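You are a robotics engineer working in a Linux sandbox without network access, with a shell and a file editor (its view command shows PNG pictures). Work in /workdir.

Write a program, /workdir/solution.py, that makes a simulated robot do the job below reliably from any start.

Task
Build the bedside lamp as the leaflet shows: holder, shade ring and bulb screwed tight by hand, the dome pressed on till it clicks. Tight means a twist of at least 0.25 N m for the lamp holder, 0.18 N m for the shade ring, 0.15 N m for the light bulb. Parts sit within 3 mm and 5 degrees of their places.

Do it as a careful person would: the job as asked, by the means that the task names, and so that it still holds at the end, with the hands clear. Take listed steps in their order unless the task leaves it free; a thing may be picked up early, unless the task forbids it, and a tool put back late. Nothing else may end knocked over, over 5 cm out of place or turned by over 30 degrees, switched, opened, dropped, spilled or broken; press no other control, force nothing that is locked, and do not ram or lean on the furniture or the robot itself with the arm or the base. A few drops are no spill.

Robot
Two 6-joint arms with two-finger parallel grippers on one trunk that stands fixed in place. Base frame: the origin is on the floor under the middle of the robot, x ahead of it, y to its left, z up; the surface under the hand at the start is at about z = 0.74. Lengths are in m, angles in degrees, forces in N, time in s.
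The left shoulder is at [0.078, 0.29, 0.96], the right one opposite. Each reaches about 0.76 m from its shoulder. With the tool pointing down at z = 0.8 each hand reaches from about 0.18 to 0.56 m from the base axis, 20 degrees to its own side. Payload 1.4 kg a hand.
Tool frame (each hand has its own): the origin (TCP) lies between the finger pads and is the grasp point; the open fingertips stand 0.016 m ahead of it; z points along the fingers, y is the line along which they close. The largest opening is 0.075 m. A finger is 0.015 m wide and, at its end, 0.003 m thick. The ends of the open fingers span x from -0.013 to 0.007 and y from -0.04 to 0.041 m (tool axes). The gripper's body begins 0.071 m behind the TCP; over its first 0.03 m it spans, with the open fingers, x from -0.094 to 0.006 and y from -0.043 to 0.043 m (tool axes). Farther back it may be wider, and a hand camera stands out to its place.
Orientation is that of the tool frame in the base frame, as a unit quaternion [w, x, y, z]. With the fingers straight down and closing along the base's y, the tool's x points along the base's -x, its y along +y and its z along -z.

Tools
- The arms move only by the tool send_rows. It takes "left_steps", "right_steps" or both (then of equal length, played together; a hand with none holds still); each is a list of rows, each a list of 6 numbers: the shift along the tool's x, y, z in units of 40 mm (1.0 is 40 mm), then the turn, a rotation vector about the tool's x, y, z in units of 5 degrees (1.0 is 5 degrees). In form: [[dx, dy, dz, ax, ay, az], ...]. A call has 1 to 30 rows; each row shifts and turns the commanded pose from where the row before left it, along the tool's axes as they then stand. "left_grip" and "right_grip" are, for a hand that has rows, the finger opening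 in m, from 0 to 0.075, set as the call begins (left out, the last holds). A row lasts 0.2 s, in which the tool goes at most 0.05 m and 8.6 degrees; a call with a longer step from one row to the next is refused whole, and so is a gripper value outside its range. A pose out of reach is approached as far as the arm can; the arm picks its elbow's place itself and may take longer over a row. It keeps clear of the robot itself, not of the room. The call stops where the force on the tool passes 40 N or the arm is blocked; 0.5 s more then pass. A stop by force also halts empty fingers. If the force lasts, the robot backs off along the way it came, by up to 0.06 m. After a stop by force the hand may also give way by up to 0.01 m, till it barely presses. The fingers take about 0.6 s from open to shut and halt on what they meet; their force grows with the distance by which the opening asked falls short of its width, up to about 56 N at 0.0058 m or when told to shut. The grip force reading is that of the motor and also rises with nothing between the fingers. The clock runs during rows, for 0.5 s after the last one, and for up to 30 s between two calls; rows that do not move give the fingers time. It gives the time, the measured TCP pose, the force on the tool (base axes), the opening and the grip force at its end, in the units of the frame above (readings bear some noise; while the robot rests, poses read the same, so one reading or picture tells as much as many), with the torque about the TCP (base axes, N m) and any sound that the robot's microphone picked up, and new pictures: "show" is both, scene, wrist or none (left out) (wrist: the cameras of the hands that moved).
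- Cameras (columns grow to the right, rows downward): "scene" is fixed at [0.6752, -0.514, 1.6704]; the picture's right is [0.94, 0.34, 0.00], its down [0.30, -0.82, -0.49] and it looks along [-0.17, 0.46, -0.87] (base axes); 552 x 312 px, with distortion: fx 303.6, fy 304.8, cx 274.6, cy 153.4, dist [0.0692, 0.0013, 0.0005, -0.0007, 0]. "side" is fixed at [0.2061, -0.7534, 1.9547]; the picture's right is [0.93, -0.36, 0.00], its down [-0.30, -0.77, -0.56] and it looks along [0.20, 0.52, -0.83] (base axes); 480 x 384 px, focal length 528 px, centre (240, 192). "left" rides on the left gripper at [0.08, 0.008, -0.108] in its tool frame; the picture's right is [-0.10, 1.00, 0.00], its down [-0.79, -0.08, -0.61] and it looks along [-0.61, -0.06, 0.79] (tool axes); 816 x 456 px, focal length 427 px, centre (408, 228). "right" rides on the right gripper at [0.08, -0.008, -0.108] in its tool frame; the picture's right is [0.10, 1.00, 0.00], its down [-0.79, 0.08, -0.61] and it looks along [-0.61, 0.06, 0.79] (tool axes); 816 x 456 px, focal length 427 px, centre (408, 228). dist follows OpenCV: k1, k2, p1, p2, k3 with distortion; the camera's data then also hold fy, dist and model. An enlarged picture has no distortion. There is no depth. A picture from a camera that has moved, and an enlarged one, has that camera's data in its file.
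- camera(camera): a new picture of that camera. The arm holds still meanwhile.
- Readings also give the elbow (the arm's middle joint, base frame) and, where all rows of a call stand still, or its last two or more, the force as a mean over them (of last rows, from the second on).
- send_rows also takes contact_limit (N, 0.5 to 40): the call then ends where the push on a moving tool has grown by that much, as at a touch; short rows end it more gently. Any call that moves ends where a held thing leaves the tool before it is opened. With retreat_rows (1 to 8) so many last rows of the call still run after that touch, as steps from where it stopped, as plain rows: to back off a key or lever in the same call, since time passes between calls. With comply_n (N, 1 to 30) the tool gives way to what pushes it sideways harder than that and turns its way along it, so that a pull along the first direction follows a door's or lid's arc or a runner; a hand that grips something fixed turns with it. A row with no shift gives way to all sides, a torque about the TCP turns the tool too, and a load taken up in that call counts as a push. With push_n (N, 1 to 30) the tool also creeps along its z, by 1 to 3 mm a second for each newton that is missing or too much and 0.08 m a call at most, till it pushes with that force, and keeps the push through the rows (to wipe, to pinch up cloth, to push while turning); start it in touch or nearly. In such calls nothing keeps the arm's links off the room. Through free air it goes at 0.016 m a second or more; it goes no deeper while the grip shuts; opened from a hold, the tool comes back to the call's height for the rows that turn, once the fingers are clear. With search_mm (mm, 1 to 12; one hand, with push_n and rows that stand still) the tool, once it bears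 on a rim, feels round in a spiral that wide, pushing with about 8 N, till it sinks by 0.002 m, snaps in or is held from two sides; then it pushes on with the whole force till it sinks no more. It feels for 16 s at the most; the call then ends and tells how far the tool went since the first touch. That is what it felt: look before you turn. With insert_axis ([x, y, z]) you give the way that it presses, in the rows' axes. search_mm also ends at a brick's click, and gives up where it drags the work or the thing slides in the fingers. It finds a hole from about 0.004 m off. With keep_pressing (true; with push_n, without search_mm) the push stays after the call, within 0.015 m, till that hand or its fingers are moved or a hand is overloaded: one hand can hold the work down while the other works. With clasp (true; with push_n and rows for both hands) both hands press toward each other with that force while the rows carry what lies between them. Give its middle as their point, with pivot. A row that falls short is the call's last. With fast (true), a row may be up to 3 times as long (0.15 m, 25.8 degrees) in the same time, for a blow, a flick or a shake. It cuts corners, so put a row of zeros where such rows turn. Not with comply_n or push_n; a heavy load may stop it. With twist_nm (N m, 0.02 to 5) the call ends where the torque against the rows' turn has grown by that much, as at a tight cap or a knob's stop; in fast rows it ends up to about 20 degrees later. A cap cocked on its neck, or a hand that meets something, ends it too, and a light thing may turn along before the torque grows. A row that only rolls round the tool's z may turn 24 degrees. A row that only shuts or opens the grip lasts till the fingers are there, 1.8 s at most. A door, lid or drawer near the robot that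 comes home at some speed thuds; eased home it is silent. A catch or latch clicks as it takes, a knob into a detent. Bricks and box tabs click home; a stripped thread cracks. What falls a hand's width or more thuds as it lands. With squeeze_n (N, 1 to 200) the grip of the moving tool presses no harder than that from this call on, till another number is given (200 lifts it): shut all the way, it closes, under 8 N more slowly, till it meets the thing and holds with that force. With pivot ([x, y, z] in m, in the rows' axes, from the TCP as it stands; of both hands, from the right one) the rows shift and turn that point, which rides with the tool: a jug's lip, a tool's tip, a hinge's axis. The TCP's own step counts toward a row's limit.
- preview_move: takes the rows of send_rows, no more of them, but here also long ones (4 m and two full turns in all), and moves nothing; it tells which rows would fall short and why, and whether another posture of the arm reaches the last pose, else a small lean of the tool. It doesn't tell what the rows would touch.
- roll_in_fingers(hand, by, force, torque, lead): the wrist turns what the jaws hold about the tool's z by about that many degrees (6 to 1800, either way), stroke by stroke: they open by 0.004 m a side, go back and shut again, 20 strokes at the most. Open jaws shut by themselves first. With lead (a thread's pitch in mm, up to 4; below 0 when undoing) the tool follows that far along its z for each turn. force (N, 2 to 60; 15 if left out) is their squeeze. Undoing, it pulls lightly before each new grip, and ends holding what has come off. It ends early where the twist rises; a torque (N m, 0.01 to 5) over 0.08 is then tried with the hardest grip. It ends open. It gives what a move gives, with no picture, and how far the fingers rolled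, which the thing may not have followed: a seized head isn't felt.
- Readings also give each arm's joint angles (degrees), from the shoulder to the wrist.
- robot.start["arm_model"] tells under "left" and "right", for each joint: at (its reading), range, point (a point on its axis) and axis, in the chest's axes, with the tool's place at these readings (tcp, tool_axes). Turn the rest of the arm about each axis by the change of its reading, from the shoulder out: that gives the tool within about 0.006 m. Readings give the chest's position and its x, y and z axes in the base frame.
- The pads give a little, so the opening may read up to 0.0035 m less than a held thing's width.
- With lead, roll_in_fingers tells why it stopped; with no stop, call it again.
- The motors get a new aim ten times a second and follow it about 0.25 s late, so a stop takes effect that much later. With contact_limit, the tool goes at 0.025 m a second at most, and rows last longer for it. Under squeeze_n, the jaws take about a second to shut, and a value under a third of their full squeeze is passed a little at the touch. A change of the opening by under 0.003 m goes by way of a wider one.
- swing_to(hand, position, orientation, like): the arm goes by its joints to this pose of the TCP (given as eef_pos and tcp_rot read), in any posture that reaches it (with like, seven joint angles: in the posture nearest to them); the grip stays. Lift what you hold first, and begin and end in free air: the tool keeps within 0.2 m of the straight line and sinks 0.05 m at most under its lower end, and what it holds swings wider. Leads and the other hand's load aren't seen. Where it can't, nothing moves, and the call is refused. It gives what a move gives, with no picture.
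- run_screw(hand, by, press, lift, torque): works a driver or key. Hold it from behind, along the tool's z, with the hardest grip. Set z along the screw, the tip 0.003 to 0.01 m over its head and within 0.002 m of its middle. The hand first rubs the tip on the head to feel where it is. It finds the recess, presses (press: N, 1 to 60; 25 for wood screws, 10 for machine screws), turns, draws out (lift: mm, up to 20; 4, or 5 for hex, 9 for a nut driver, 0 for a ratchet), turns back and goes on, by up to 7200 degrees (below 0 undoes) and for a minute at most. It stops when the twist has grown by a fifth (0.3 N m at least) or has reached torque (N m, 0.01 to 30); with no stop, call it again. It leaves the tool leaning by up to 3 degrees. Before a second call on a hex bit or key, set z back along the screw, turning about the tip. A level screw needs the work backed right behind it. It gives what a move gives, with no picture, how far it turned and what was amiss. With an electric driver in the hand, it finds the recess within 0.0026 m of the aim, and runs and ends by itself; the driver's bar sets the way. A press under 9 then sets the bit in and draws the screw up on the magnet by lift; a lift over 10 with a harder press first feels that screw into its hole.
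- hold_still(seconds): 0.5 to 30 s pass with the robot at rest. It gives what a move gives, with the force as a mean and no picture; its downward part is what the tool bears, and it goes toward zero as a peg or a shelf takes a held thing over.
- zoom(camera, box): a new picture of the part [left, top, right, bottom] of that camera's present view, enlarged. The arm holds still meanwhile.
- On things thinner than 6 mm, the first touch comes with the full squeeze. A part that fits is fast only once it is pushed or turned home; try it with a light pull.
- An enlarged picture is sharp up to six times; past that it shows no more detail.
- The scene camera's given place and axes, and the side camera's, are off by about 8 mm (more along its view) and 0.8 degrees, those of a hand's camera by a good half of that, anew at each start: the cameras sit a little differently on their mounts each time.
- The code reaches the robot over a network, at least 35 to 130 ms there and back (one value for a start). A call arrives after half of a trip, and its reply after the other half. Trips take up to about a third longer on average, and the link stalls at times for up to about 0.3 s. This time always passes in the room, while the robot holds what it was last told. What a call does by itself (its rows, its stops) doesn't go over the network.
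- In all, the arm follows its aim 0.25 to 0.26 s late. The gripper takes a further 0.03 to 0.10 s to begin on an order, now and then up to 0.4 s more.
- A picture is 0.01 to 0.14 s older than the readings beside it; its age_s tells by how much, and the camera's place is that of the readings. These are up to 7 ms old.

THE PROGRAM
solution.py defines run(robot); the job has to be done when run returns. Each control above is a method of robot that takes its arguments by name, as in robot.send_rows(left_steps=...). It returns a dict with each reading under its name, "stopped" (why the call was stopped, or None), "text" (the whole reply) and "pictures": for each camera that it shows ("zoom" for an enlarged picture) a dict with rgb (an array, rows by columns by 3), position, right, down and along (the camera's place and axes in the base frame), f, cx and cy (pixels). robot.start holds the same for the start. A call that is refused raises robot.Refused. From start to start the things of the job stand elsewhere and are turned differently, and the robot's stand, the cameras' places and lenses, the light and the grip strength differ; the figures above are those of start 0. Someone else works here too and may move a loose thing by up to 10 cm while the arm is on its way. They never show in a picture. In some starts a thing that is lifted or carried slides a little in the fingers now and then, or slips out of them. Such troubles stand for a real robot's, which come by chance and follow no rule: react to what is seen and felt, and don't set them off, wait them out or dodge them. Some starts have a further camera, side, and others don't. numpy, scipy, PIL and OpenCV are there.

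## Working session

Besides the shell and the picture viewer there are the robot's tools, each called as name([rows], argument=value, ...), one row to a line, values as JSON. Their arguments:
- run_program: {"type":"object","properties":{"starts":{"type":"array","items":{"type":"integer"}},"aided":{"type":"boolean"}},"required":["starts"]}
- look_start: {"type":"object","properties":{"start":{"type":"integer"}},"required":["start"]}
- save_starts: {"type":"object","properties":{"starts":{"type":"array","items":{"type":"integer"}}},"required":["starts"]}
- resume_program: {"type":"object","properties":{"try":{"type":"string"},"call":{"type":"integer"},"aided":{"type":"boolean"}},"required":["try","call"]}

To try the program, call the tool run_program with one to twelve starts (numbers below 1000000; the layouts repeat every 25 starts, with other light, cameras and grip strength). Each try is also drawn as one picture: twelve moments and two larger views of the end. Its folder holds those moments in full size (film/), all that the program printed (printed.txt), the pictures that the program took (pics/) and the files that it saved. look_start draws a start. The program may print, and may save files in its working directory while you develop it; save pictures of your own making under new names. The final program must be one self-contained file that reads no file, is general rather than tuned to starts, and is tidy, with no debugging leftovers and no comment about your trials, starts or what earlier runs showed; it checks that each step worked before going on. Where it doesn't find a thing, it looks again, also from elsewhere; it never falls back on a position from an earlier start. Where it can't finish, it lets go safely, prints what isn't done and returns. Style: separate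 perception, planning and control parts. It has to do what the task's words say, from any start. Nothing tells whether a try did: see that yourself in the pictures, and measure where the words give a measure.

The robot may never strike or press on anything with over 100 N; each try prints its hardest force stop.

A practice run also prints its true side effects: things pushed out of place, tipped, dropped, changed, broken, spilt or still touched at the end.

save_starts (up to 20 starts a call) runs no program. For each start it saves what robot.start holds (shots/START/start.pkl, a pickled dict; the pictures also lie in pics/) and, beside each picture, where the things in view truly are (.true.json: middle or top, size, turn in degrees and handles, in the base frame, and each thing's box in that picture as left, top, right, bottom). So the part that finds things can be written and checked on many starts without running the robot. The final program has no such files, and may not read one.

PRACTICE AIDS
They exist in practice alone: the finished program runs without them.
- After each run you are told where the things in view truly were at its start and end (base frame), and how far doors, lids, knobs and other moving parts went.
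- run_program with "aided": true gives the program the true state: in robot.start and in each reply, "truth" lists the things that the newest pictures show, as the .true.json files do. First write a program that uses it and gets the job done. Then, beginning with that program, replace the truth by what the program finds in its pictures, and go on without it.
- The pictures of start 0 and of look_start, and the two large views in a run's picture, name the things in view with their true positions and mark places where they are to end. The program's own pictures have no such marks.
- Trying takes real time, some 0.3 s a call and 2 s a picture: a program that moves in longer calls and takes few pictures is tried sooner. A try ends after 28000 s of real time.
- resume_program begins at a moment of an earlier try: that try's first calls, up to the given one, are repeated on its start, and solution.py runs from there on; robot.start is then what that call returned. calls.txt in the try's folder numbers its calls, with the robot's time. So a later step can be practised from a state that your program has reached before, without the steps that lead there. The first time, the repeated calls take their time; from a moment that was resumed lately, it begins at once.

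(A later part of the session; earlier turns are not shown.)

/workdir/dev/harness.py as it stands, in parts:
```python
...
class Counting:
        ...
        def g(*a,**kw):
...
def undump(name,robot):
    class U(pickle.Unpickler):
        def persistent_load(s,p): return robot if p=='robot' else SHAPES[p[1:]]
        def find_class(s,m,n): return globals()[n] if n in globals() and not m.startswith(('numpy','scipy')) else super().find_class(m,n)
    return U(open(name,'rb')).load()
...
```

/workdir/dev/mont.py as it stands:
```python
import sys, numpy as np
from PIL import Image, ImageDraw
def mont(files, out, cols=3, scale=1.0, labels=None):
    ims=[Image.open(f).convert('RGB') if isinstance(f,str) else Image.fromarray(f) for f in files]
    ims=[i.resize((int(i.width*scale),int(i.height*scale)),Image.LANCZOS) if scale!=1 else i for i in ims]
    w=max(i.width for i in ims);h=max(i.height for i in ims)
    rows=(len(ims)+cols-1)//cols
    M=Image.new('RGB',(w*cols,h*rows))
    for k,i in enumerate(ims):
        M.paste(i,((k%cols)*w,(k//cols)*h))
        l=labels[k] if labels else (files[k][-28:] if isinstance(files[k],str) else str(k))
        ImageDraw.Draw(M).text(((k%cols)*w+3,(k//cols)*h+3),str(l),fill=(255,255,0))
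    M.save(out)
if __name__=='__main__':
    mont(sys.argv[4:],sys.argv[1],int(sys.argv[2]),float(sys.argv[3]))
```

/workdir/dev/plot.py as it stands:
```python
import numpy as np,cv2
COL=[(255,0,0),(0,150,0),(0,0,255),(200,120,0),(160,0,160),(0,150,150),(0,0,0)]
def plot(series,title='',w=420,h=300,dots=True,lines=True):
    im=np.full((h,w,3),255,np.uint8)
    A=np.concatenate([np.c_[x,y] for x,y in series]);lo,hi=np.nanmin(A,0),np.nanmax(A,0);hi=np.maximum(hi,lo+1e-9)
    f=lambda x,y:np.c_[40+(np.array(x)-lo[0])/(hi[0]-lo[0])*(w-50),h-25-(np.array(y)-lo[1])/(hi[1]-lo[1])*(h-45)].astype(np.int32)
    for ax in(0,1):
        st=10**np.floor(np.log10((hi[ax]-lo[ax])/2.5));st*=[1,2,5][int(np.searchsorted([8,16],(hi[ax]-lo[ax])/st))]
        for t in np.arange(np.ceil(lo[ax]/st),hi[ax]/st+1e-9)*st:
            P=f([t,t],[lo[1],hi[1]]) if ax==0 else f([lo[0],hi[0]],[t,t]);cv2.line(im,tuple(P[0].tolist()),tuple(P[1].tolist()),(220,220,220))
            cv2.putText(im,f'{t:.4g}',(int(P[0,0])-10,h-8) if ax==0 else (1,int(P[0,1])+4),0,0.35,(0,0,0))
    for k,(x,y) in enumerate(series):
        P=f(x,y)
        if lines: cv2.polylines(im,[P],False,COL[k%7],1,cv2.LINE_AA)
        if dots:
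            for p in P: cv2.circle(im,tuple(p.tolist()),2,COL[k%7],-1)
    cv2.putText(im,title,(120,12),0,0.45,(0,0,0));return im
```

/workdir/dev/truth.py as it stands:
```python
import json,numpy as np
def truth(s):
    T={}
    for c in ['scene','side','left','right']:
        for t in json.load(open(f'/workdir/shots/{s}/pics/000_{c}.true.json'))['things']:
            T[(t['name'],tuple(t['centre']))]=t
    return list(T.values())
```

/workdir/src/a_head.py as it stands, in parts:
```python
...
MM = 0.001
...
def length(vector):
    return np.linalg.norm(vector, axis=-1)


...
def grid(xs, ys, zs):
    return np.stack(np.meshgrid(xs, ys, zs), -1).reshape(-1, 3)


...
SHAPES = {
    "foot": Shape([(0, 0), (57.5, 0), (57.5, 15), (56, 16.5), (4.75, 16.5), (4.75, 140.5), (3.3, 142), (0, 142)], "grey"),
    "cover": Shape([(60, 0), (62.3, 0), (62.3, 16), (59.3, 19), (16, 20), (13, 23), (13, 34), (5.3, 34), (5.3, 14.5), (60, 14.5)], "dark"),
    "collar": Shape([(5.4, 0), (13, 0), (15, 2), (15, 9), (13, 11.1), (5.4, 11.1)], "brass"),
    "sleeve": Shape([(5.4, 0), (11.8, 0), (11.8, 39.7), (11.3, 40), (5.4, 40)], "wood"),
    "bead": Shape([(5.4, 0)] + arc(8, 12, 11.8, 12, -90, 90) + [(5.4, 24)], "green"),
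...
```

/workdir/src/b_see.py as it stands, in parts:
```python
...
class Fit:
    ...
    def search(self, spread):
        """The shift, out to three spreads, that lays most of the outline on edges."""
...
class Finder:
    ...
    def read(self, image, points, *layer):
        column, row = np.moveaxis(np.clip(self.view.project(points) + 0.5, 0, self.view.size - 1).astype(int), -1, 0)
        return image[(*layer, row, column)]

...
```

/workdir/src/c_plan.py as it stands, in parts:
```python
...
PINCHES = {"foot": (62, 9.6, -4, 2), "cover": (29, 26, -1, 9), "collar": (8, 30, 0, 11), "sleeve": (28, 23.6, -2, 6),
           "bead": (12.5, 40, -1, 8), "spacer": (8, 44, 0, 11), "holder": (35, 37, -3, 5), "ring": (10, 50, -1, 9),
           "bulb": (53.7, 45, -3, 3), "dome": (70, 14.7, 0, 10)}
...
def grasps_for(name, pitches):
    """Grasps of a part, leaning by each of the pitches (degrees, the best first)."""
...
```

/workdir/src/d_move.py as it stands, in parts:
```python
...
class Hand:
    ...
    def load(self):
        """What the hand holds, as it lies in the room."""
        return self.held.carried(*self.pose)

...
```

```bash
cd /workdir; n=$(grep -n "SEAT ring" runs/041_start24/log.txt | cut -d: -f1); sed -n "$n,\$p" runs/041_start24/log.txt | grep -v "^  lamp\|CREEP" | cut -c1-420 | head -30; ls runs/041_start24/*bulb*; head -5 runs/041_start24/log.txt | cut -c1-500
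```

```text
SEAT ring -0.57 t 1247.2 foot [412. -98. 740.] tilt 0 yaw -124.0; ring [412. -98. 891.] tilt 0 yaw 65.0
REACH bulb right cost 4.2 q [-31.9  33.  100.3  34.8  77.6  25. ] t 1259.6
  refit bulb [ 1.8 -3.5 -0.8] 0.75 161
  refit bulb [-0.8  0.3  0.9] 0.67 192
  at [ 0.3  0.4 -0.1] t 1267.4 F [-1.6, -0.3, 1.0] M [-0.03, 0.05, 0.0] gap 0.048 
TROUBLE bulb the fingers missed the bulb t 1023.5 1269.8 ['build:2108', 'perform:2057', 'pick:1764', 'move_aside:1772', 'lift:1779', 'take:1755']
  height bulb None 0.84 237
  height bulb None 0.86 156
  height bulb None 0.81 180
  height bulb None 0.77 523
  height bulb None 0.8 322
  height bulb None 0.89 445
  height bulb None 0.78 612
  height bulb None 0.72 455
  height bulb None 0.76 680
  height bulb None 0.8 301
  height bulb None 0.68 475
  height bulb None 0.63 473
credit [('dome', np.float64(0.84)), ('stand', np.float64(0.95))]
STOCK missing ['bulb'] dome[-4.3 -5.   0. ] stand[-4.3 -4.8  0. ] foot[-12.6   0.    0. ] cover[-264.6 -366.     2. ] collar[-207.6  -60.    36. ] sleeve[-183.6   16.    47. ] bead[ -18.6 -202.    87. ] collar[-207.6  -60.   111. ] spacer[ -95.6 -286.   122. ] holder[  5.4 151.  132. ] shade[-267.6  244.   148. ] ring[-110.6  165.   151. ]
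TROUBLE bulb no bulb is found that a hand can take t 1366.0 1376.4 ['build:2108', 'perform:2057', 'pick:1766']
  height bulb None 0.84 238
  height bulb None 0.88 138
  height bulb None 0.84 181
  height bulb None 0.76 534
  height bulb None 0.83 321
  height bulb None 0.87 469
  height bulb None 0.76 629
  height bulb None 0.75 448
  height bulb None 0.73 678
runs/041_start24/v121_bulb_near.jpg
runs/041_start24/v121_bulb_near.pkl
runs/041_start24/v122_bulb_near.jpg
runs/041_start24/v122_bulb_near.pkl
runs/041_start24/v123_bulb_seat.jpg
runs/041_start24/v123_bulb_seat.pkl
runs/041_start24/v124_bulb_seat.jpg
runs/041_start24/v124_bulb_seat.pkl
runs/041_start24/v125_bulb_seat.jpg
runs/041_start24/v125_bulb_seat.pkl
runs/041_start24/v126_bulb_seat.jpg
runs/041_start24/v126_bulb_seat.pkl
runs/041_start24/v127_bulb_seat.jpg
runs/041_start24/v127_bulb_seat.pkl
runs/041_start24/v128_bulb_seat.jpg
runs/041_start24/v128_bulb_seat.pkl
runs/041_start24/v129_bulb_seat.jpg
runs/041_start24/v129_bulb_seat.pkl
runs/041_start24/v130_bulb_seat.jpg
runs/041_start24/v130_bulb_seat.pkl
runs/041_start24/v131_bulb_seat.jpg
runs/041_start24/v131_bulb_seat.pkl
runs/041_start24/v132_bulb_seat.jpg
runs/041_start24/v132_bulb_seat.pkl
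runs/041_start24/v133_bulb_seat.jpg
runs/041_start24/v133_bulb_seat.pkl
runs/041_start24/v134_bulb_seat.jpg
runs/041_start24/v134_bulb_seat.pkl
runs/041_start24/v145_bulb_seat.jpg
runs/041_start24/v145_bulb_seat.pkl
runs/041_start24/v146_bulb_seat.jpg
runs/041_start24/v146_bulb_seat.pkl
runs/041_start24/v147_bulb_seat.jpg
runs/041_start24/v147_bulb_seat.pkl
runs/041_start24/v148_bulb_seat.jpg
runs/041_start24/v148_bulb_seat.pkl
runs/041_start24/v149_bulb_seat.jpg
runs/041_start24/v149_bulb_seat.pkl
runs/041_start24/v150_bulb_seat.jpg
runs/041_start24/v150_bulb_seat.pkl
runs/041_start24/v151_bulb_seat.jpg
runs/041_start24/v151_bulb_seat.pkl
runs/041_start24/v152_bulb_seat.jpg
runs/041_start24/v152_bulb_seat.pkl
runs/041_start24/v153_bulb_seat.jpg
runs/041_start24/v153_bulb_seat.pkl
runs/041_start24/v154_bulb_seat.jpg
runs/041_start24/v154_bulb_seat.pkl
runs/041_start24/v155_bulb_seat.jpg
runs/041_start24/v155_bulb_seat.pkl
runs/041_start24/v156_bulb_seat.jpg
runs/041_start24/v156_bulb_seat.pkl
runs/041_start24/v167_bulb_seat.jpg
runs/041_start24/v167_bulb_seat.pkl
runs/041_start24/v168_bulb_seat.jpg
runs/041_start24/v168_bulb_seat.pkl
runs/041_start24/v169_bulb_seat.jpg
runs/041_start24/v169_bulb_seat.pkl
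runs/041_start24/v170_bulb_seat.jpg
runs/041_start24/v170_bulb_seat.pkl
runs/041_start24/v171_bulb_seat.jpg
runs/041_start24/v171_bulb_seat.pkl
runs/041_start24/v172_bulb_seat.jpg
runs/041_start24/v172_bulb_seat.pkl
runs/041_start24/v173_bulb_seat.jpg
runs/041_start24/v173_bulb_seat.pkl
runs/041_start24/v174_bulb_seat.jpg
runs/041_start24/v174_bulb_seat.pkl
runs/041_start24/v175_bulb_seat.jpg
runs/041_start24/v175_bulb_seat.pkl
runs/041_start24/v176_bulb_seat.jpg
runs/041_start24/v176_bulb_seat.pkl
runs/041_start24/v177_bulb_seat.jpg
runs/041_start24/v177_bulb_seat.pkl
runs/041_start24/v178_bulb_seat.jpg
runs/041_start24/v178_bulb_seat.pkl
runs/041_start24/v189_bulb_seat.jpg
runs/041_start24/v189_bulb_seat.pkl
runs/041_start24/v190_bulb_seat.jpg
runs/041_start24/v190_bulb_seat.pkl
runs/041_start24/v191_bulb_seat.jpg
runs/041_start24/v191_bulb_seat.pkl
runs/041_start24/v192_bulb_seat.jpg
runs/041_start24/v192_bulb_seat.pkl
runs/041_start24/v193_bulb_seat.jpg
runs/041_start24/v193_bulb_seat.pkl
runs/041_start24/v194_bulb_seat.jpg
runs/041_start24/v194_bulb_seat.pkl
runs/041_start24/v195_bulb_seat.jpg
runs/041_start24/v195_bulb_seat.pkl
runs/041_start24/v196_bulb_seat.jpg
runs/041_start24/v196_bulb_seat.pkl
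runs/041_start24/v197_bulb_seat.jpg
runs/041_start24/v197_bulb_seat.pkl
runs/041_start24/v198_bulb_seat.jpg
runs/041_start24/v198_bulb_seat.pkl
runs/041_start24/v199_bulb_seat.jpg
runs/041_start24/v199_bulb_seat.pkl
runs/041_start24/v200_bulb_seat.jpg
runs/041_start24/v200_bulb_seat.pkl
scene ['dome', 'cover', 'stand', 'ring', 'spacer', 'collar', 'bead', 'sleeve', 'foot', 'holder', 'shade'] missing ['collar', 'bulb']
  CREEP right [-0.1 -0.1  0.   0.3 -0.1  0.1  0. ]
credit [('dome', np.float64(0.89)), ('cover', np.float64(0.9)), ('stand', np.float64(0.95)), ('ring', np.float64(0.89)), ('spacer', np.float64(0.82)), ('collar', np.float64(0.82)), ('bead', np.float64(0.85)), ('sleeve', np.float64(0.84)), ('foot', np.float64(0.92)), ('holder', np.float64(0.84)), ('shade', np.float64(0.62))]
STOCK missing [] dome[-4.2 -3.6  0. ] cover[-4.6 -6.7  0. ] stand[-4.  -3.6  0. ] ring[-3.7 -4.5  0. ] spacer[-3.8 -6.   0. ] collar[-3.7 -5.7  0. ] bead[-3.4 -5.2  0. ] sleeve[-4.4 -5.1  0. ] holder[-3.2 -4.3  0. ] shade[-5.3 -4.7  0. ] collar[-3.5 -6.1  0. ] bulb[-24.7  29.8  30.8] foot[-2.5 -4.2  0. ]
DRAG right [ 419.5 -108.2  740. ] [399.5 -88.2 740. ] 3
```

```bash
cd /workdir; rm -f view/a.png; python dev/mont.py view/a.png 2 0.9 runs/041_start4/v183_dome_near.jpg runs/041_start4/v181_stock.jpg runs/041_start24/v121_bulb_near.jpg runs/041_start24/v122_bulb_near.jpg runs/041_start24/v141_stock.jpg runs/041_start24/v143_stock.jpg
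```

```text
(no output)
```

View /workdir/view/a.png

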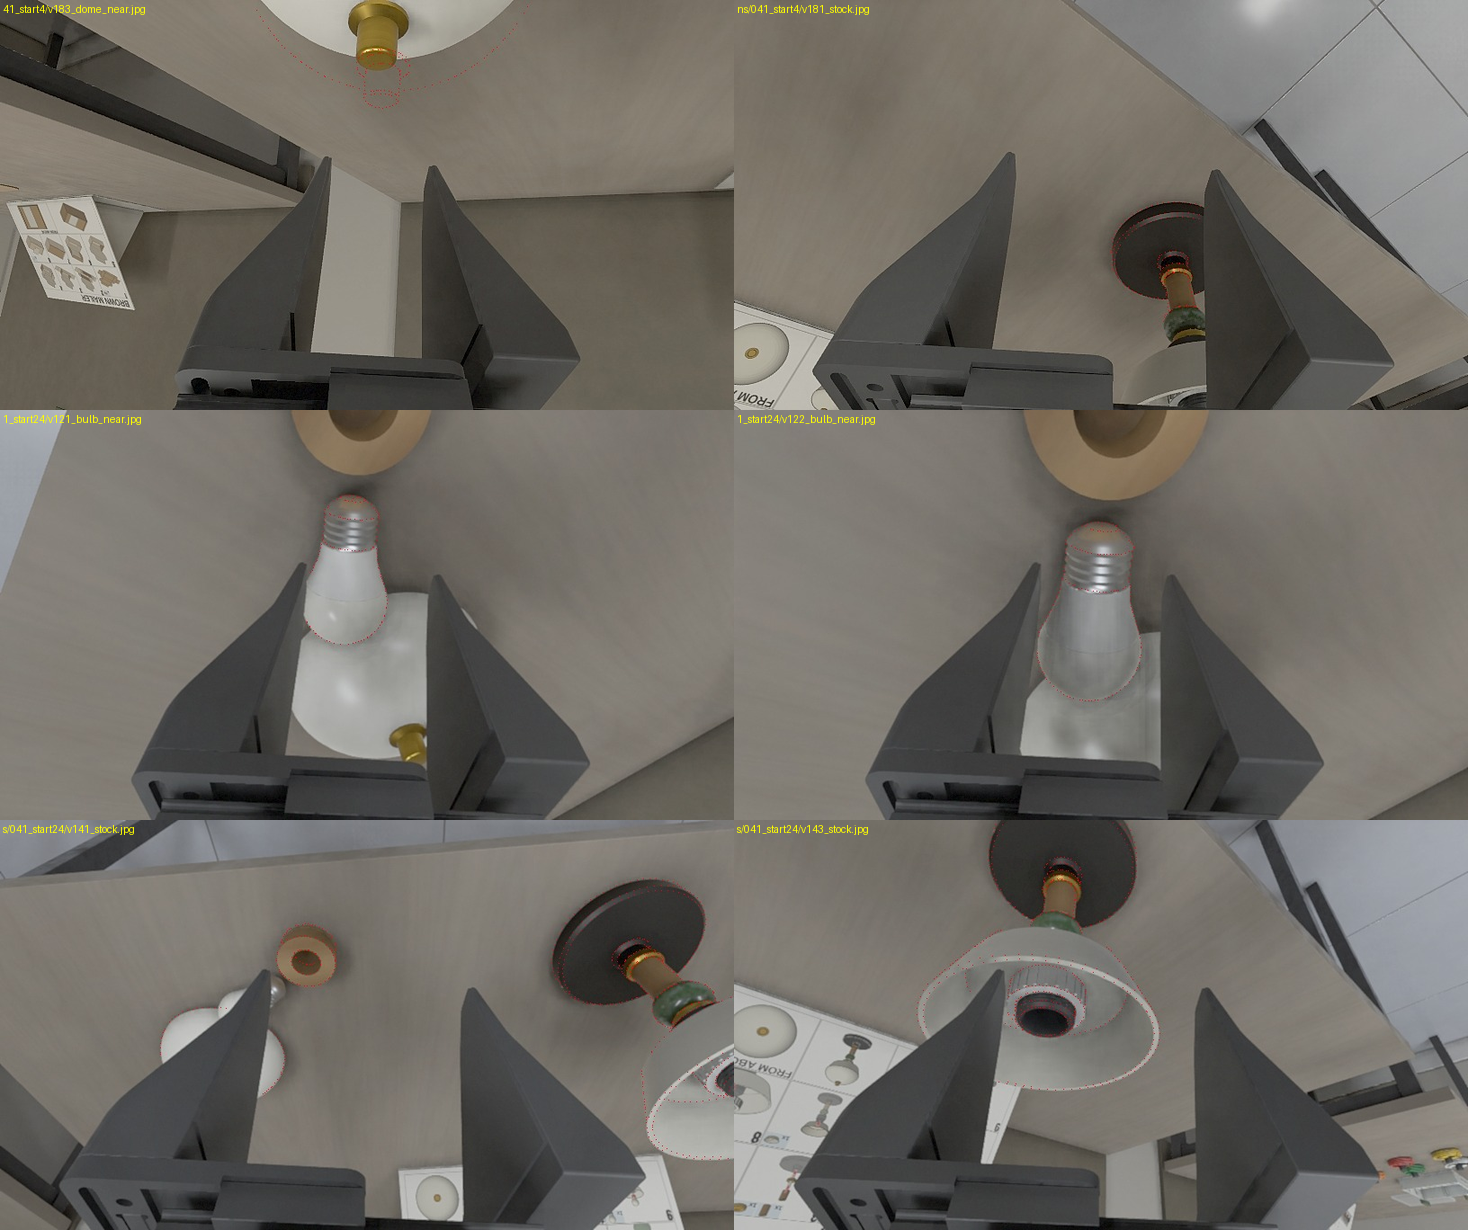

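```bash
cd /workdir; cat dev/load.py; cat > /tmp/t.py <<'E'
exec(open('/workdir/dev/load.py').read())
import json,pickle
for s in range(40):
    T={}
    for cam in ('scene','left','right','side'):
        try: d=json.load(open(f'/workdir/shots/{s}/pics/000_{cam}.true.json'))
        except Exception: continue
        for t in d['things']: T.setdefault(t['name'],t)
    b=T.get('light bulb');st=T.get('bulb stand');dm=T.get('opal dome')
    if b and st and dm: print(s,b['centre'],b['foot_top_z'],b.get('tilt'),'stand d %.0f dome d %.0f'%(1000*length(np.array(b['centre'][:2])-st['centre'][:2]),1000*length(np.array(b['centre'][:2])-dm['centre'][:2])))
job=undump('/workdir/runs/041_start24/job1.pkl',None);print([h.opening for h in job.hands])
job=undump('/workdir/runs/041_start11/job1.pkl',None);print([h.opening for h in job.hands])
# pinch widths
from matplotlib.path import Path
pad=Path([(6,16),(-5.5,16),(-28,-11),(-90,-71),(7,-71),(6,-11)])
P=grid(np.arange(-60,7,0.5),[0],np.arange(-50,17,0.5));P=P[pad.contains_points(P[:,[0,2]])]*MM
def width(name,g):
    sh=SHAPES[name];Q=P@g.rotation.T+g.position
    zs=np.arange(0,sh.solid.shape[0]);R=np.array([np.flatnonzero(r).max()+1 if r.any() else 0 for r in sh.solid])*sh.GRAIN
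    r=np.interp(Q[:,2],(zs-4)*sh.GRAIN,R,0,0);w=2*np.sqrt(np.maximum(r**2-Q[:,0]**2,0));k=w.argmax()
    return w[k]*1000,Q[k,2]*1000
for p in (30,58,66,80,-80,90,-90,100,-100):
    print(p,[(g.width*1000,np.round(width('bulb',g),1)) for g in grasps_for('bulb',[p])])
for n in PINCHES:
    print(n,[(p,np.round(width(n,g),1).tolist()) for p in (0,30,52,80,-80) for g in grasps_for(n,[p])[:1]])
E
OMP_NUM_THREADS=1 python /tmp/t.py
```

```text
import glob
for f in sorted(glob.glob('/workdir/src/*.py'))+['/workdir/dev/harness.py']: exec(compile(open(f).read(),f,'exec'))
from mont import mont
from plot import plot
from truth import truth
0 [0.451, -0.297, 0.778] [0.74, 0.816] 0 stand d 131 dome d 182
1 [0.299, -0.39, 0.778] [0.74, 0.816] 0 stand d 120 dome d 162
2 [0.343, -0.389, 0.778] [0.74, 0.816] 0 stand d 128 dome d 171
3 [0.242, -0.205, 0.778] [0.74, 0.816] 0 stand d 84 dome d 268
4 [0.348, -0.327, 0.778] [0.74, 0.816] 0 stand d 48 dome d 188
5 [0.484, -0.204, 0.783] [0.745, 0.821] 0 stand d 0 dome d 303
6 [0.296, -0.285, 0.778] [0.74, 0.816] 0 stand d 41 dome d 238
7 [0.322, -0.16, 0.778] [0.74, 0.816] 0 stand d 64 dome d 206
8 [0.338, -0.278, 0.778] [0.74, 0.816] 0 stand d 47 dome d 281
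9 [0.36, -0.306, 0.778] [0.74, 0.816] 0 stand d 43 dome d 265
10 [0.373, -0.456, 0.778] [0.74, 0.816] 0 stand d 138 dome d 170
11 [0.421, -0.213, 0.783] [0.745, 0.821] 0 stand d 0 dome d 165
12 [0.365, -0.366, 0.778] [0.74, 0.816] 0 stand d 45 dome d 184
13 [0.525, -0.325, 0.778] [0.74, 0.816] 0 stand d 97 dome d 116
14 [0.287, -0.3, 0.783] [0.745, 0.821] 0 stand d 0 dome d 242
15 [0.268, -0.202, 0.778] [0.74, 0.816] 0 stand d 120 dome d 312
16 [0.352, -0.348, 0.778] [0.74, 0.816] 0 stand d 135 dome d 221
17 [0.534, -0.313, 0.778] [0.74, 0.816] 0 stand d 43 dome d 193
18 [0.382, -0.323, 0.783] [0.745, 0.821] 0 stand d 0 dome d 144
19 [0.299, -0.372, 0.778] [0.74, 0.816] 0 stand d 112 dome d 181
20 [0.291, -0.355, 0.778] [0.74, 0.816] 0 stand d 42 dome d 252
21 [0.328, -0.486, 0.778] [0.74, 0.816] 0 stand d 117 dome d 172
22 [0.413, -0.382, 0.778] [0.74, 0.816] 0 stand d 92 dome d 157
23 [0.342, -0.338, 0.778] [0.74, 0.816] 0 stand d 47 dome d 207
24 [0.441, -0.465, 0.759] [0.721, 0.796] 79 stand d 79 dome d 99
25 [0.451, -0.297, 0.778] [0.74, 0.816] 0 stand d 131 dome d 182
26 [0.299, -0.39, 0.778] [0.74, 0.816] 0 stand d 120 dome d 162
27 [0.343, -0.389, 0.778] [0.74, 0.816] 0 stand d 128 dome d 171
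28 [0.242, -0.205, 0.778] [0.74, 0.816] 0 stand d 84 dome d 268
29 [0.348, -0.327, 0.778] [0.74, 0.816] 0 stand d 48 dome d 188
30 [0.484, -0.204, 0.783] [0.745, 0.821] 0 stand d 0 dome d 303
31 [0.296, -0.285, 0.778] [0.74, 0.816] 0 stand d 41 dome d 238
32 [0.322, -0.16, 0.778] [0.74, 0.816] 0 stand d 64 dome d 206
33 [0.338, -0.278, 0.778] [0.74, 0.816] 0 stand d 47 dome d 281
34 [0.36, -0.306, 0.778] [0.74, 0.816] 0 stand d 43 dome d 265
35 [0.373, -0.456, 0.778] [0.74, 0.816] 0 stand d 138 dome d 170
36 [0.421, -0.213, 0.783] [0.745, 0.821] 0 stand d 0 dome d 165
37 [0.365, -0.366, 0.778] [0.74, 0.816] 0 stand d 45 dome d 184
38 [0.525, -0.325, 0.778] [0.74, 0.816] 0 stand d 97 dome d 116
39 [0.287, -0.3, 0.783] [0.745, 0.821] 0 stand d 0 dome d 242
[0.0749, 0.0318]
[0.0285, 0.0749]Traceback (most recent call last):
  File "/tmp/t.py", line 14, in <module>
    from matplotlib.path import Path
ModuleNotFoundError: No module named 'matplotlib'
```

```bash
cd /workdir; cat > /tmp/t.py <<'E'
exec(open('/workdir/dev/load.py').read())
pad=np.array([(6,16),(-5.5,16),(-28,-11),(-90,-71),(7,-71),(6,-11)],np.float32)
P=grid(np.arange(-60,7,0.5),[0],np.arange(-50,17,0.5));P=P[[cv2.pointPolygonTest(pad,(float(p[0]),float(p[2])),False)>=0 for p in P]]*MM
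def width(name,g):
    sh=SHAPES[name];Q=P@g.rotation.T+g.position
    zs=np.arange(0,sh.solid.shape[0]);R=np.array([np.flatnonzero(r).max()+1 if r.any() else 0 for r in sh.solid])*sh.GRAIN
    r=np.interp(Q[:,2],(zs-4)*sh.GRAIN,R,0,0);w=2*np.sqrt(np.maximum(r**2-Q[:,0]**2,0));k=w.argmax()
    return w[k]*1000,Q[k,2]*1000
for cap in ((17, 25.8, 0, 9),(14,25.8,0,11),(13,25.8,2,12),(13,25.8,0,12)):
  BULB_CAP=cap
  print(cap,[(p,np.round(width('bulb',grasps_for('bulb',[p])[1]),1).tolist()) for p in (80,-80,90,-90,100,-100,110)])
for n in PINCHES:
    print(n,PINCHES[n][1],[(p,np.round(width(n,g),1).tolist()) for p in (0,30,52,80,-80,100) for g in grasps_for(n,[p])[:1]])
E
OMP_NUM_THREADS=1 python /tmp/t.py; cat dev/mock.py
```

```text
(17, 25.8, 0, 9) [(80, [33.3, 42.1]), (-80, [27.5, 23.1]), (90, [29.7, 30.0]), (-90, [27.5, 23.0]), (100, [28.6, 29.0]), (-100, [27.5, 23.1]), (110, [28.4, 26.6])]
(14, 25.8, 0, 11) [(80, [29.0, 33.5]), (-80, [26.0, 14.0]), (90, [27.7, 25.0]), (-90, [26.0, 14.0]), (100, [27.4, 23.0]), (-100, [26.0, 14.0]), (110, [27.0, 21.9])]
(13, 25.8, 2, 12) [(80, [29.2, 34.6]), (-80, [26.0, 16.0]), (90, [27.8, 25.0]), (-90, [26.0, 14.0]), (100, [27.5, 23.0]), (-100, [26.0, 16.0]), (110, [27.0, 22.7])]
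(13, 25.8, 0, 12) [(80, [28.0, 26.7]), (-80, [26.0, 16.0]), (90, [27.3, 23.0]), (-90, [26.0, 14.0]), (100, [26.7, 21.8]), (-100, [26.0, 16.0]), (110, [26.0, 18.9])]
foot 9.6 [(0, [9.5, 114.0]), (30, [9.5, 62.0]), (52, [9.5, 82.0]), (80, [9.5, 62.0]), (-80, [46.9, 15.3]), (100, [9.5, 62.0])]
cover 26 [(0, [27.5, 22.0]), (30, [69.3, 19.4]), (52, [92.5, 19.2]), (80, [28.2, 21.4]), (-80, [123.6, 15.6]), (100, [113.0, 18.7])]
collar 30 [(0, [30.0, 8.5]), (30, [30.0, 8.0]), (52, [30.0, 5.8]), (80, [30.0, 8.0]), (-80, [30.0, 8.0]), (100, [30.0, 8.0])]
sleeve 23.6 [(0, [23.5, 39.5]), (30, [23.5, 28.0]), (52, [23.5, 21.6]), (80, [23.5, 28.0]), (-80, [23.5, 28.0]), (100, [23.5, 28.0])]
bead 40 [(0, [39.5, 13.0]), (30, [39.5, 12.5]), (52, [39.5, 12.7]), (80, [39.5, 12.5]), (-80, [39.5, 12.5]), (100, [39.5, 12.5])]
spacer 44 [(0, [44.0, 8.5]), (30, [44.0, 8.0]), (52, [44.0, 7.3]), (80, [44.0, 8.0]), (-80, [44.0, 8.0]), (100, [44.0, 8.0])]
holder 37 [(0, [37.0, 41.0]), (30, [37.0, 35.0]), (52, [37.0, 35.0]), (80, [37.0, 35.0]), (-80, [37.0, 35.0]), (100, [37.0, 35.0])]
ring 50 [(0, [49.0, 15.5]), (30, [49.0, 10.0]), (52, [49.0, 10.0]), (80, [49.0, 10.0]), (-80, [49.0, 10.0]), (100, [49.0, 10.0])]
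bulb 45 [(0, [45.0, 54.7]), (30, [45.0, 53.7]), (52, [45.0, 53.7]), (80, [45.0, 53.7]), (-80, [45.0, 53.7]), (100, [45.0, 53.7])]
dome 14.7 [(0, [15.5, 74.5]), (30, [15.5, 70.0]), (52, [16.6, 61.6]), (80, [15.5, 70.0]), (-80, [84.6, 33.4]), (100, [15.5, 70.0])]
exec(open('/workdir/dev/load.py').read())
import sys,json
QUIET=[True]
_log=log
def log(*a):
    if not QUIET[0] or str(a[0]).startswith(('DRAG','TROUBLE','NO POST','!!')): _log('   ',*a)
def snap(*a): pass
def short(h): return ''
def TT(*a): return ''
def kd(*a): pass
def on_trouble(job,step,trouble):
    import traceback
    _log('    TROUBLE',step.name,trouble,[f.name+':'+str(f.lineno) for f in traceback.extract_tb(trouble.__traceback__)]);dump(job,'/tmp/mock%d.pkl'%job.s);raise SystemExit
class Counting: 
    Refused=KeyError
    def __init__(s,start): s.start=start
JOB=[None]
def follow(self,path,rest=2,strain=None,**o):
    path=np.atleast_2d(path);job=JOB[0]
    if 'grip' in o: self.opening=o['grip']
    room=np.minimum(path-self.rig.chain.limits[0],self.rig.chain.limits[1]-path).min()
    if room<1.5*DEG: log('!! limit',self.side,job.now,round(room/DEG,1),path[np.minimum(path-self.rig.chain.limits[0],self.rig.chain.limits[1]-path).min(1).argmin()]/DEG)
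    if path[:,2].min()<22*DEG: log('!! stretched',self.side,job.now,path[:,2].min()/DEG)
    job.rows+=len(path)+rest+4
    but=[] if self.held is None else job.lamp
    caller=sys._getframe(1).f_code.co_name
    if caller!='travel':
        gap=job.space(self,*but).clearance(path[::2],self.opening,None,table=False).min()
        if gap<(-1 if job.now in ('cover','ring') else 2)*MM: log('!! gap',self.side,job.now,caller,sys._getframe(2).f_code.co_name,round(gap*1000,1))
    self.joints=self.aim=path[-1]
def settle(self,position,rotation,*a,**k): self.slide(position,rotation);return 0
def sink(self,depth,push=0): self.slide(self.pose[0]-UP*depth);return True
def grip(self,opening,squeeze=200,rows=1): self.opening=opening
def take(self,hand,thing,grasp,squeeze):
    hand.opening=grasp.width;hand.held,hand.grasp=thing.within(*hand.pose),grasp
def gauge(self,hand,step,mouth,posted=True):
    watcher=self.partner(hand);eye=watcher.rig.camera(watcher.posture)[0]
    if not posted:
        ray=mouth.point-hand.rig.camera(hand.posture)[0]
        if not self.watch(watcher,mouth.point,step.watch,ray): log('NO POST',step.name)
        else:
            e=mouth.point-watcher.rig.camera(watcher.posture)[0];self.note.append('w%.0f/%.0f'%(length(e)*100,abs(np.sin(bearing(e)-bearing(ray)))*10))
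def stroke(self,hand,step,spins,goal,push=0.0):
    grasp=Grasp.of(hand.held,hand.grasp.width)
    spin = spins[0] + wrap(bearing(np.cross(hand.pose[1][:, 1], UP)) - spins[0])
    hand.wind(grasp,self.lamp[-1].shifted(-UP*1.5*MM),spin,spins[-1],step.lead)
    self.k+=1;self.note.append('%s%d'%(hand.side[0],round((spin-spins[-1])/DEG)));self.lamp[-1]=self.on_lamp(step.name,step.seat)
    return spins[-1],(0.0,0.0,0.15,0.5)[min(self.k,3)]
Hand.follow=follow;Hand.settle=settle;Hand.sink=sink;Hand.grip=grip;Hand.relax=Hand.recount=lambda s:False;Hand.bear_down=lambda s,p:setattr(s,"clicked",True)
Job.take=take;Job.gauge=gauge;Job.stroke=stroke
Job.look=Job.learn=Job.place_lamp=Job.check_grip=lambda s,*a:None
Job.refit=lambda s,view,thing,guess,spread:guess
Job.height_in=lambda s,view,step:step.seat
def free_hands(self,step,keep):
    self.now='free';real_free(self,step,keep)
real_free=Job.free_hands;Job.free_hands=free_hands
_perform=Job.perform
def perform(self,step):
    self.now=step.name;self.k=0;self.note.append(step.name[:3]+':');_perform(self,step)
Job.perform=perform
_pp=Job.plan_pick
def plan_pick(self,*a,**k):
    r=_pp(self,*a,**k);self.note.append('none' if not r else '%s%.0f'%(r[0].side[0].upper(),np.arccos(-r[3].rotation[2,2])/DEG));return r
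Job.plan_pick=plan_pick
def layout(s):
    T=truth(s);out=[]
    for t in T:
        if t['name'] in NAMES:
            n=NAMES[t['name']]
            if t['tilt']>30:
                m=lying_poses(n)[20];out.append(m.shifted(np.array(t['centre'])*[1,1,0]))
            else: out.append(Thing(n,t['centre'][:2]+[t['foot_top_z'][0]]))
    return out
def mock(s):
    t0=time.time()
    start=pickle.load(open(f'/workdir/shots/{s}/start.pkl','rb'));job=JOB[0]=Job(Counting(start));job.s=s;job.rows=0;job.note=[];job.now='start'
    things=layout(s);job.lamp=[t for t in things if t.name=='foot'];job.loose=[t for t in things if t.name!='foot'];job.wall=outskirts(things,job.bases)
    _log('start',s,job.missing())
    for h in job.hands: h.joints=h.aim=PARKED.copy()
    try:
        job.build();job.free_hands(STEPS[-1],False)
    except SystemExit: pass
    _log('   ',' '.join(job.note),'| R',length((job.bases-job.lamp[0].position)[:,:2])*100,'cpu',round(time.time()-t0),'rows',job.rows)
if __name__=='__main__':
    for s in (map(int,sys.argv[1:]) if len(sys.argv)>1 else range(25)): mock(s)
```

```bash
cd /workdir; grep -v "^  lamp\|CREEP\|^    view\|inhand\|dragged" runs/041_start9/log.txt | cut -c1-200 | sed -n 12,75p; for s in 5 13; do echo == $s; grep -A18 "^TROUBLE" runs/041_start$s/log.txt | grep -v "^  lamp\|CREEP" | cut -c1-200 | head -24; done
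```

```text
  refit cover [0.2 0.2 0.4] 0.92 292
  at [ 1.2 -0.7  2.1] t 177.4 F [-0.3, 0.6, 0.7] M [0.0, -0.06, 0.08] gap 0.0484 
  up [ 2.1  0.2 36.8] strain [-0.  -1.2 -0.3 -0.7 -0.1 -0. ] t 184.8 F [0.6, 0.9, -2.9] M [-0.01, 0.06, 0.0] gap 0.0255 
MATE cover [ 14.8  10.7 118.7   5.4  89.6   3. ]
  settled 1.27 t 207.6 F [0.3, 0.3, 0.2] M [-0.03, 0.08, 0.0] gap 0.0255 
  sunk [-0.4 -0.7 -6.2] t 216.8 F [-1.5, 0.0, 0.1] M [-0.07, 0.05, 0.02] gap 0.0255 
  down [-0.2 -0.1 -1.4] t 220.2 F [0.1, -1.2, 1.3] M [-0.01, 0.07, 0.01] gap 0.0255  cover [ 483. -188.  827.] tilt 0 yaw -19.0
  down [-0.1  0.1  0.1] t 223.0 F [0.9, -0.4, 1.1] M [-0.01, 0.07, 0.05] gap 0.0255  cover [ 483. -188.  793.] tilt 0 yaw -19.0
  down [-0.2 -0.1  0.3] t 225.8 F [0.5, 0.0, 1.0] M [-0.02, 0.06, 0.05] gap 0.0255  cover [ 483. -188.  758.] tilt 1 yaw -19.0
  drop 14.0
  height cover (array([-0.3,  0.2, -1.6]), np.float64(0.8), 135) 0.87 79
SEAT cover -1.56 t 231.2 foot [ 483. -188.  740.] tilt 0 yaw 149.0; cover [ 483. -187.  742.] tilt 0 yaw -19.0
REACH collar right cost 0.0 q [46.3 47.6 79.6 21.6 88.6  3.8] t 250.3
  refit collar [ 0.8  0.9 -1. ] 0.94 173
  refit collar [ 0.6 -0.3  0. ] 0.92 186
  at [0.4 1.  1. ] t 257.9 F [-4.2, -3.8, 1.2] M [-0.01, 0.08, 0.04] gap 0.0521 
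  up [ 1.3  0.7 36.8] strain [-0.1 -0.8  0.1 -0.5 -0.1 -0.1] t 265.5 F [1.4, 1.0, -3.2] M [-0.05, 0.07, 0.06] gap 0.0291 
  TEXT 269.2 heard: thud | stopped in row 14 (right hand): the held thing left the tool; the commanded pose is now the measured onestopped in row 14 (right hand): the held thing left the tool; the com
TROUBLE collar the right arm was stopped on its way t 244.8 269.2 ['build:2108', 'perform:2058', 'lead_in:1930', 'goto:1704']
RECOUNT right [ 1.7 -0.2  0.1  0.1  1.3  0.9]
  height collar None 0.93 100
  height collar (array([0.1, 0.1, 0.1]), np.float64(0.69), 32) 0.96 109
  height collar None 0.0 0
  height collar None 0.9 231
  height collar None 1.0 79
  height collar None 0.92 211
  height collar None 0.94 193
  height collar None 0.92 219
  height collar None 0.89 263
  height collar None 0.9 215
  height collar None 0.86 298
  height collar None 0.91 252
  height collar (array([  0.3,  -0.3, -11.2]), np.float64(0.65), 171) 0.84 298
  height collar None 0.87 297
credit [('dome', np.float64(0.93)), ('ring', np.float64(0.9)), ('bulb', np.float64(0.9)), ('spacer', np.float64(0.56)), ('sleeve', np.float64(0.88)), ('collar', np.float64(0.82)), ('holder', np.float6
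STOCK missing ['collar'] dome[-3.6 -3.8  0. ] ring[-2.7 -4.9  0. ] bulb[-2.9 -5.1  0. ] spacer[-2.8 -4.9  0. ] sleeve[-3.1 -5.1  0. ] collar[-2.8 -5.   0. ] holder[-2.8 -5.   0. ] bead[-2.3 -5.3  0. ]
REACH collar right cost 0.0 q [ 14.9  22.8 113.4  12.3  88.8   3.6] t 425.4
  refit collar [4.2 1.8 1.6] 0.34 111
TROUBLE collar the collar is not where it was t 374.3 425.4 ['build:2108', 'perform:2066', 'regrasp:1983', 'reach_for:1733', 'refit:1664']
  height collar (array([-0.1, -0.1, -0.2]), np.float64(0.6), 35) 0.93 138
  height collar None 0.97 109
  height collar None 0.92 13
  height collar None 0.9 232
  height collar None 0.99 73
  height collar (array([-0. , -0. , -0.2]), np.float64(0.67), 43) 0.96 208
  height collar (array([-0.1, -0.1, -6.5]), np.float64(0.67), 70) 0.93 199
  height collar None 0.94 226
  height collar (array([-0.3, -0.3, -4.9]), np.float64(0.56), 85) 0.88 259
  height collar (array([ 0. , -0.1,  0.7]), np.float64(0.62), 93) 0.91 221
  height collar None 0.86 290
  height collar None 0.93 242
  height collar (array([  0.3,  -0.4, -11.2]), np.float64(0.67), 173) 0.81 297
  height collar None 0.9 297
credit [('dome', np.float64(0.89)), ('ring', np.float64(0.89)), ('bulb', np.float64(0.89)), ('spacer', np.float64(0.54)), ('sleeve', np.float64(0.88)), ('collar', np.float64(0.82)), ('holder', np.floa
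STOCK missing [] dome[-3.5 -3.9  0. ] ring[-2.6 -5.   0. ] bulb[-2.9 -5.1  0. ] sleeve[-3.1 -5.   0. ] collar[-2.8 -5.1  0. ] holder[-2.8 -5.   0. ] bead[-2.3 -5.2  0. ] shade[-4.  -4.3  0. ] stand[-1
REACH collar right cost 0.0 q [ 14.8  22.6 113.4  12.4  88.5   3.3] t 580.6
  refit collar [2.6 0.1 0.4] 0.41 131
TROUBLE collar the collar is not where it was t 529.7 580.6 ['build:2108', 'perform:2066', 'regrasp:1983', 'reach_for:1733', 'refit:1664']
  height collar None 0.91 58
  height collar (array([-0.1, -0.1, -0. ]), np.float64(0.62), 42) 0.92 123
  height collar None 0.0 0
  height collar None 0.89 229
  height collar None 0.96 80
  height collar None 0.93 195
== 5
TROUBLE cover the lamp is not seen under the cover t 190.9 168.7 ['build:2108', 'perform:2058', 'lead_in:1933', 'gauge:1918']
credit [('dome', np.float64(0.8)), ('holder', np.float64(0.88)), ('sleeve', np.float64(0.86)), ('bead', np.float64(0.72)), ('spacer', np.float64(0.72)), ('shade', np.float64(0.5)), ('ring', np.float64
STOCK missing [] dome[-8.2 -1.4  0. ] holder[-6.3 -2.6  0. ] sleeve[-5.8 -3.5  0. ] bead[-7.5 -2.7  0. ] spacer[-5.7 -2.7  0. ] ring[-7.1 -2.5  0. ] collar[-6.9 -3.9  0. ] stand[-6.7 -3.   0. ] collar
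MATE cover [ 36.8  18.9 107.4   5.7  87.2  -1.6]
  inhand [-0.  0.  0.] [-0.1 -0.   0.1] sup 0.95 264 gap 24.7
    view own [-3.2  0.2 27.6] sup 0.95 264 0.0 0 tilt [ 0.8 -0. ] => [-3.2  0.2 27.6] +- [3. 3. 3.] true [-3.   0.  27.5]
    view obs [-7.3  0.5 27.7] sup 0.91 187 0.83 143 tilt [1.2 0.4] => [-5.7  0.5 27.6] +- [1.9 0.3 0.3] true [-4.   0.  25.5]
    view obs [-4.6  0.9 26.1] sup 0.87 186 0.83 77 tilt [0.8 0.1] => [-4.5  0.5 26.7] +- [0.3 0.3 0.2] true [-4.   0.  24.5]
  settled 0.76 t 287.3 F [-0.5, 1.0, 0.5] M [0.0, 0.08, -0.03] gap 0.0247 
  inhand [-0. -0.  0.] [-0. -0.  0.] sup 0.95 262 gap 24.7
== 13
TROUBLE cover the foot is not where it was t 49.0 116.1 ['build:2108', 'perform:2056', 'bring_near:1828', 'drag:1855', 'reach_for:1733', 'refit:1664']
credit [('dome', np.float64(0.98)), ('cover', np.float64(0.98)), ('stand', np.float64(0.95)), ('bead', np.float64(0.85)), ('bulb', np.float64(0.86)), ('collar', np.float64(0.84)), ('ring', np.float64(
STOCK missing [] dome[16.5 -2.1  0. ] cover[13.2 -2.1  0. ] stand[15.8 -2.5  0. ] bead[14.8 -2.5  0. ] bulb[15.7 -2.6  0. ] collar[15.1 -2.6  0. ] ring[15.8 -2.2  0. ] collar[13.6 -1.5  0. ] sleeve[13
DRAG right [636.8  -6.2 740. ] [486.8 -96.2 740. ] 14
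REACH foot right cost 0.6 q [27.5 55.3 62.8 17.4 90.8  0.6] t 219.0
--
TROUBLE bead the bead is not in the fingers t 543.1 495.0 ['build:2108', 'perform:2057', 'pick:1763', 'lift:1786', 'check_grip:1670']
  height bead None 0.88 139
  height bead (array([-0.1,  0. , 29.2]), np.float64(0.58), 33) 0.85 253
  height bead None 0.85 191
  height bead None 0.83 211
  height bead None 0.86 313
  height bead None 0.86 285
```

```bash
cd /workdir; cat runs/04[01]_start*/log.txt | grep -B2 "^SEAT" | grep "^  height" | python -c "
import sys,re,collections
D=collections.defaultdict(list)
for l in sys.stdin:
    m=re.search(r'float64\(([\d.]+)\), (\d+)',l);D[l.split()[1]].append((float(m[1]),int(m[2])) if m else (0,0))
for k,v in D.items(): print(k,sorted(v))
"; cat runs/04[01]_start*/log.txt | grep "^credit" | python -c "
import sys,re,collections
D=collections.defaultdict(list)
for l in sys.stdin:
    for n,v in re.findall(r\"'(\w+)', np.float64\(([\d.]+)\",l): D[n].append(float(v))
import numpy as np
for k,v in D.items(): print(k,np.percentile(v,[0,5,25,50,100]).round(2))
"; sed -n '/TROUBLE cover the lamp is not seen/q;p' runs/041_start5/log.txt | tail -8 | cut -c1-200
```

```text
cover [(0.8, 135), (0.81, 154), (0.81, 159), (0.81, 194), (0.84, 190), (0.86, 177), (0.86, 199), (0.87, 197), (0.87, 209), (0.88, 199), (0.89, 202), (0.91, 202), (0.91, 208), (0.92, 200), (0.95, 202)]
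collar [(0, 0), (0, 0), (0.81, 153), (0.83, 146), (0.84, 142), (0.85, 144), (0.85, 147), (0.87, 142), (0.88, 148), (0.89, 161), (0.9, 136), (0.9, 145), (0.9, 151), (0.91, 140), (0.91, 143), (0.91, 148), (0.91, 148), (0.91, 149), (0.91, 154), (0.92, 143), (0.92, 144), (0.92, 146), (0.92, 147), (0.92, 149), (0.92, 152), (0.93, 146), (0.93, 151), (0.95, 149)]
sleeve [(0.66, 159), (0.71, 151), (0.74, 149), (0.75, 150), (0.78, 159), (0.79, 154), (0.81, 151), (0.84, 146), (0.84, 158), (0.86, 152), (0.89, 153), (0.91, 148), (0.91, 150)]
bead [(0.65, 111), (0.69, 105), (0.73, 115), (0.76, 105), (0.79, 101), (0.81, 111), (0.82, 108), (0.84, 104), (0.84, 107), (0.85, 101), (0.85, 103), (0.85, 107), (0.88, 103)]
spacer [(0.62, 170), (0.66, 163), (0.85, 178), (0.86, 155), (0.87, 169), (0.87, 173), (0.88, 173), (0.88, 175), (0.88, 180), (0.89, 172), (0.89, 176), (0.9, 174), (0.9, 175), (0.9, 176), (0.9, 181)]
holder [(0.74, 320), (0.74, 326), (0.77, 314), (0.77, 327), (0.78, 313), (0.79, 320), (0.79, 321), (0.8, 322), (0.8, 323), (0.81, 316), (0.81, 319), (0.82, 327), (0.83, 313)]
shade [(0.73, 202), (0.77, 192), (0.83, 202), (0.83, 206), (0.83, 213), (0.83, 219), (0.85, 204), (0.85, 209), (0.86, 202), (0.87, 202), (0.88, 204), (0.9, 197), (0.93, 206)]
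ring [(0.81, 140), (0.82, 143), (0.83, 108), (0.83, 141), (0.86, 147), (0.87, 140), (0.88, 132), (0.88, 140), (0.89, 105), (0.9, 108), (0.9, 140), (0.91, 108), (0.93, 108)]
bulb [(0.85, 114), (0.86, 112), (0.87, 102), (0.89, 103), (0.89, 113), (0.9, 104), (0.9, 105), (0.9, 106), (0.91, 96), (0.91, 103), (0.91, 104), (0.92, 104), (0.94, 103), (0.97, 73), (0.97, 86)]
dome [(0, 0), (0, 0), (0, 0), (0, 0), (0, 0), (0, 0), (0, 0), (0, 0), (0, 0), (0, 0), (0, 0), (0, 0), (0, 0), (0, 0), (0, 0), (0, 0), (0, 0), (0, 0), (0, 0), (0, 0), (0, 0), (0.56, 244), (0.63, 235), (0.69, 232), (0.77, 203), (0.79, 202), (0.8, 225), (0.81, 225), (0.83, 239), (0.84, 202), (0.85, 232)]
spacer [0.03 0.28 0.8  0.83 0.88]
dome [0.06 0.75 0.8  0.89 1.07]
sleeve [0.   0.52 0.84 0.85 0.89]
bead [0.72 0.78 0.82 0.83 0.88]
shade [0.5  0.51 0.59 0.62 0.86]
stand [0.85 0.87 0.9  0.94 0.96]
collar [0.06 0.71 0.78 0.8  0.86]
cover [0.9  0.94 0.98 0.99 1.  ]
ring [0.77 0.84 0.89 0.91 0.94]
foot [0.92 0.93 0.94 0.97 1.  ]
holder [0.77 0.78 0.83 0.84 0.9 ]
bulb [0.21 0.23 0.83 0.85 0.93]
MATE cover [ 30.7  12.9 115.3   3.9  87.2  -1.6]
  inhand [ 0. -0. -0.] [-0.   0.1  0. ] sup 0.97 264 gap 24.7
    view own [ 1.3 -1.  35.9] sup 0.97 264 0.0 0 tilt [-0.2 -0.2] => [ 1.3 -1.  35.9] +- [3. 3. 3.] true [ 4.   1.  36.5]
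  CREEP right [ 0.  -0.1  0.   0.2 -0.1  0.   0. ]
    view obs [ 1.6  0.4 35.8] sup 0.9 182 0.89 101 tilt [-0.4 -0.1] => [ 1.7  0.4 35.8] +- [2.  0.7 0.4] true [ 4.   0.  35.5]
    view obs [-4.7  0.  38.3] sup 0.91 120 0.26 72 tilt [-0.8 -0.3] => [ 1.7  0.4 35.8] +- [2.  0.7 0.4] true [  4.  -59.   35.5]
    view obs [-4.9  0.3 37.2] sup 0.92 118 0.27 71 tilt [-0.8 -0.4] => [ 1.7  0.4 35.8] +- [2.  0.7 0.4] true [  4.  -59.   35.5]
    view obs [-5.2  0.5 36.5] sup 0.91 120 0.23 74 tilt [-0.7 -0.1] => [ 1.7  0.4 35.8] +- [2.  0.7 0.4] true [  4.  -60.   35.5]
```

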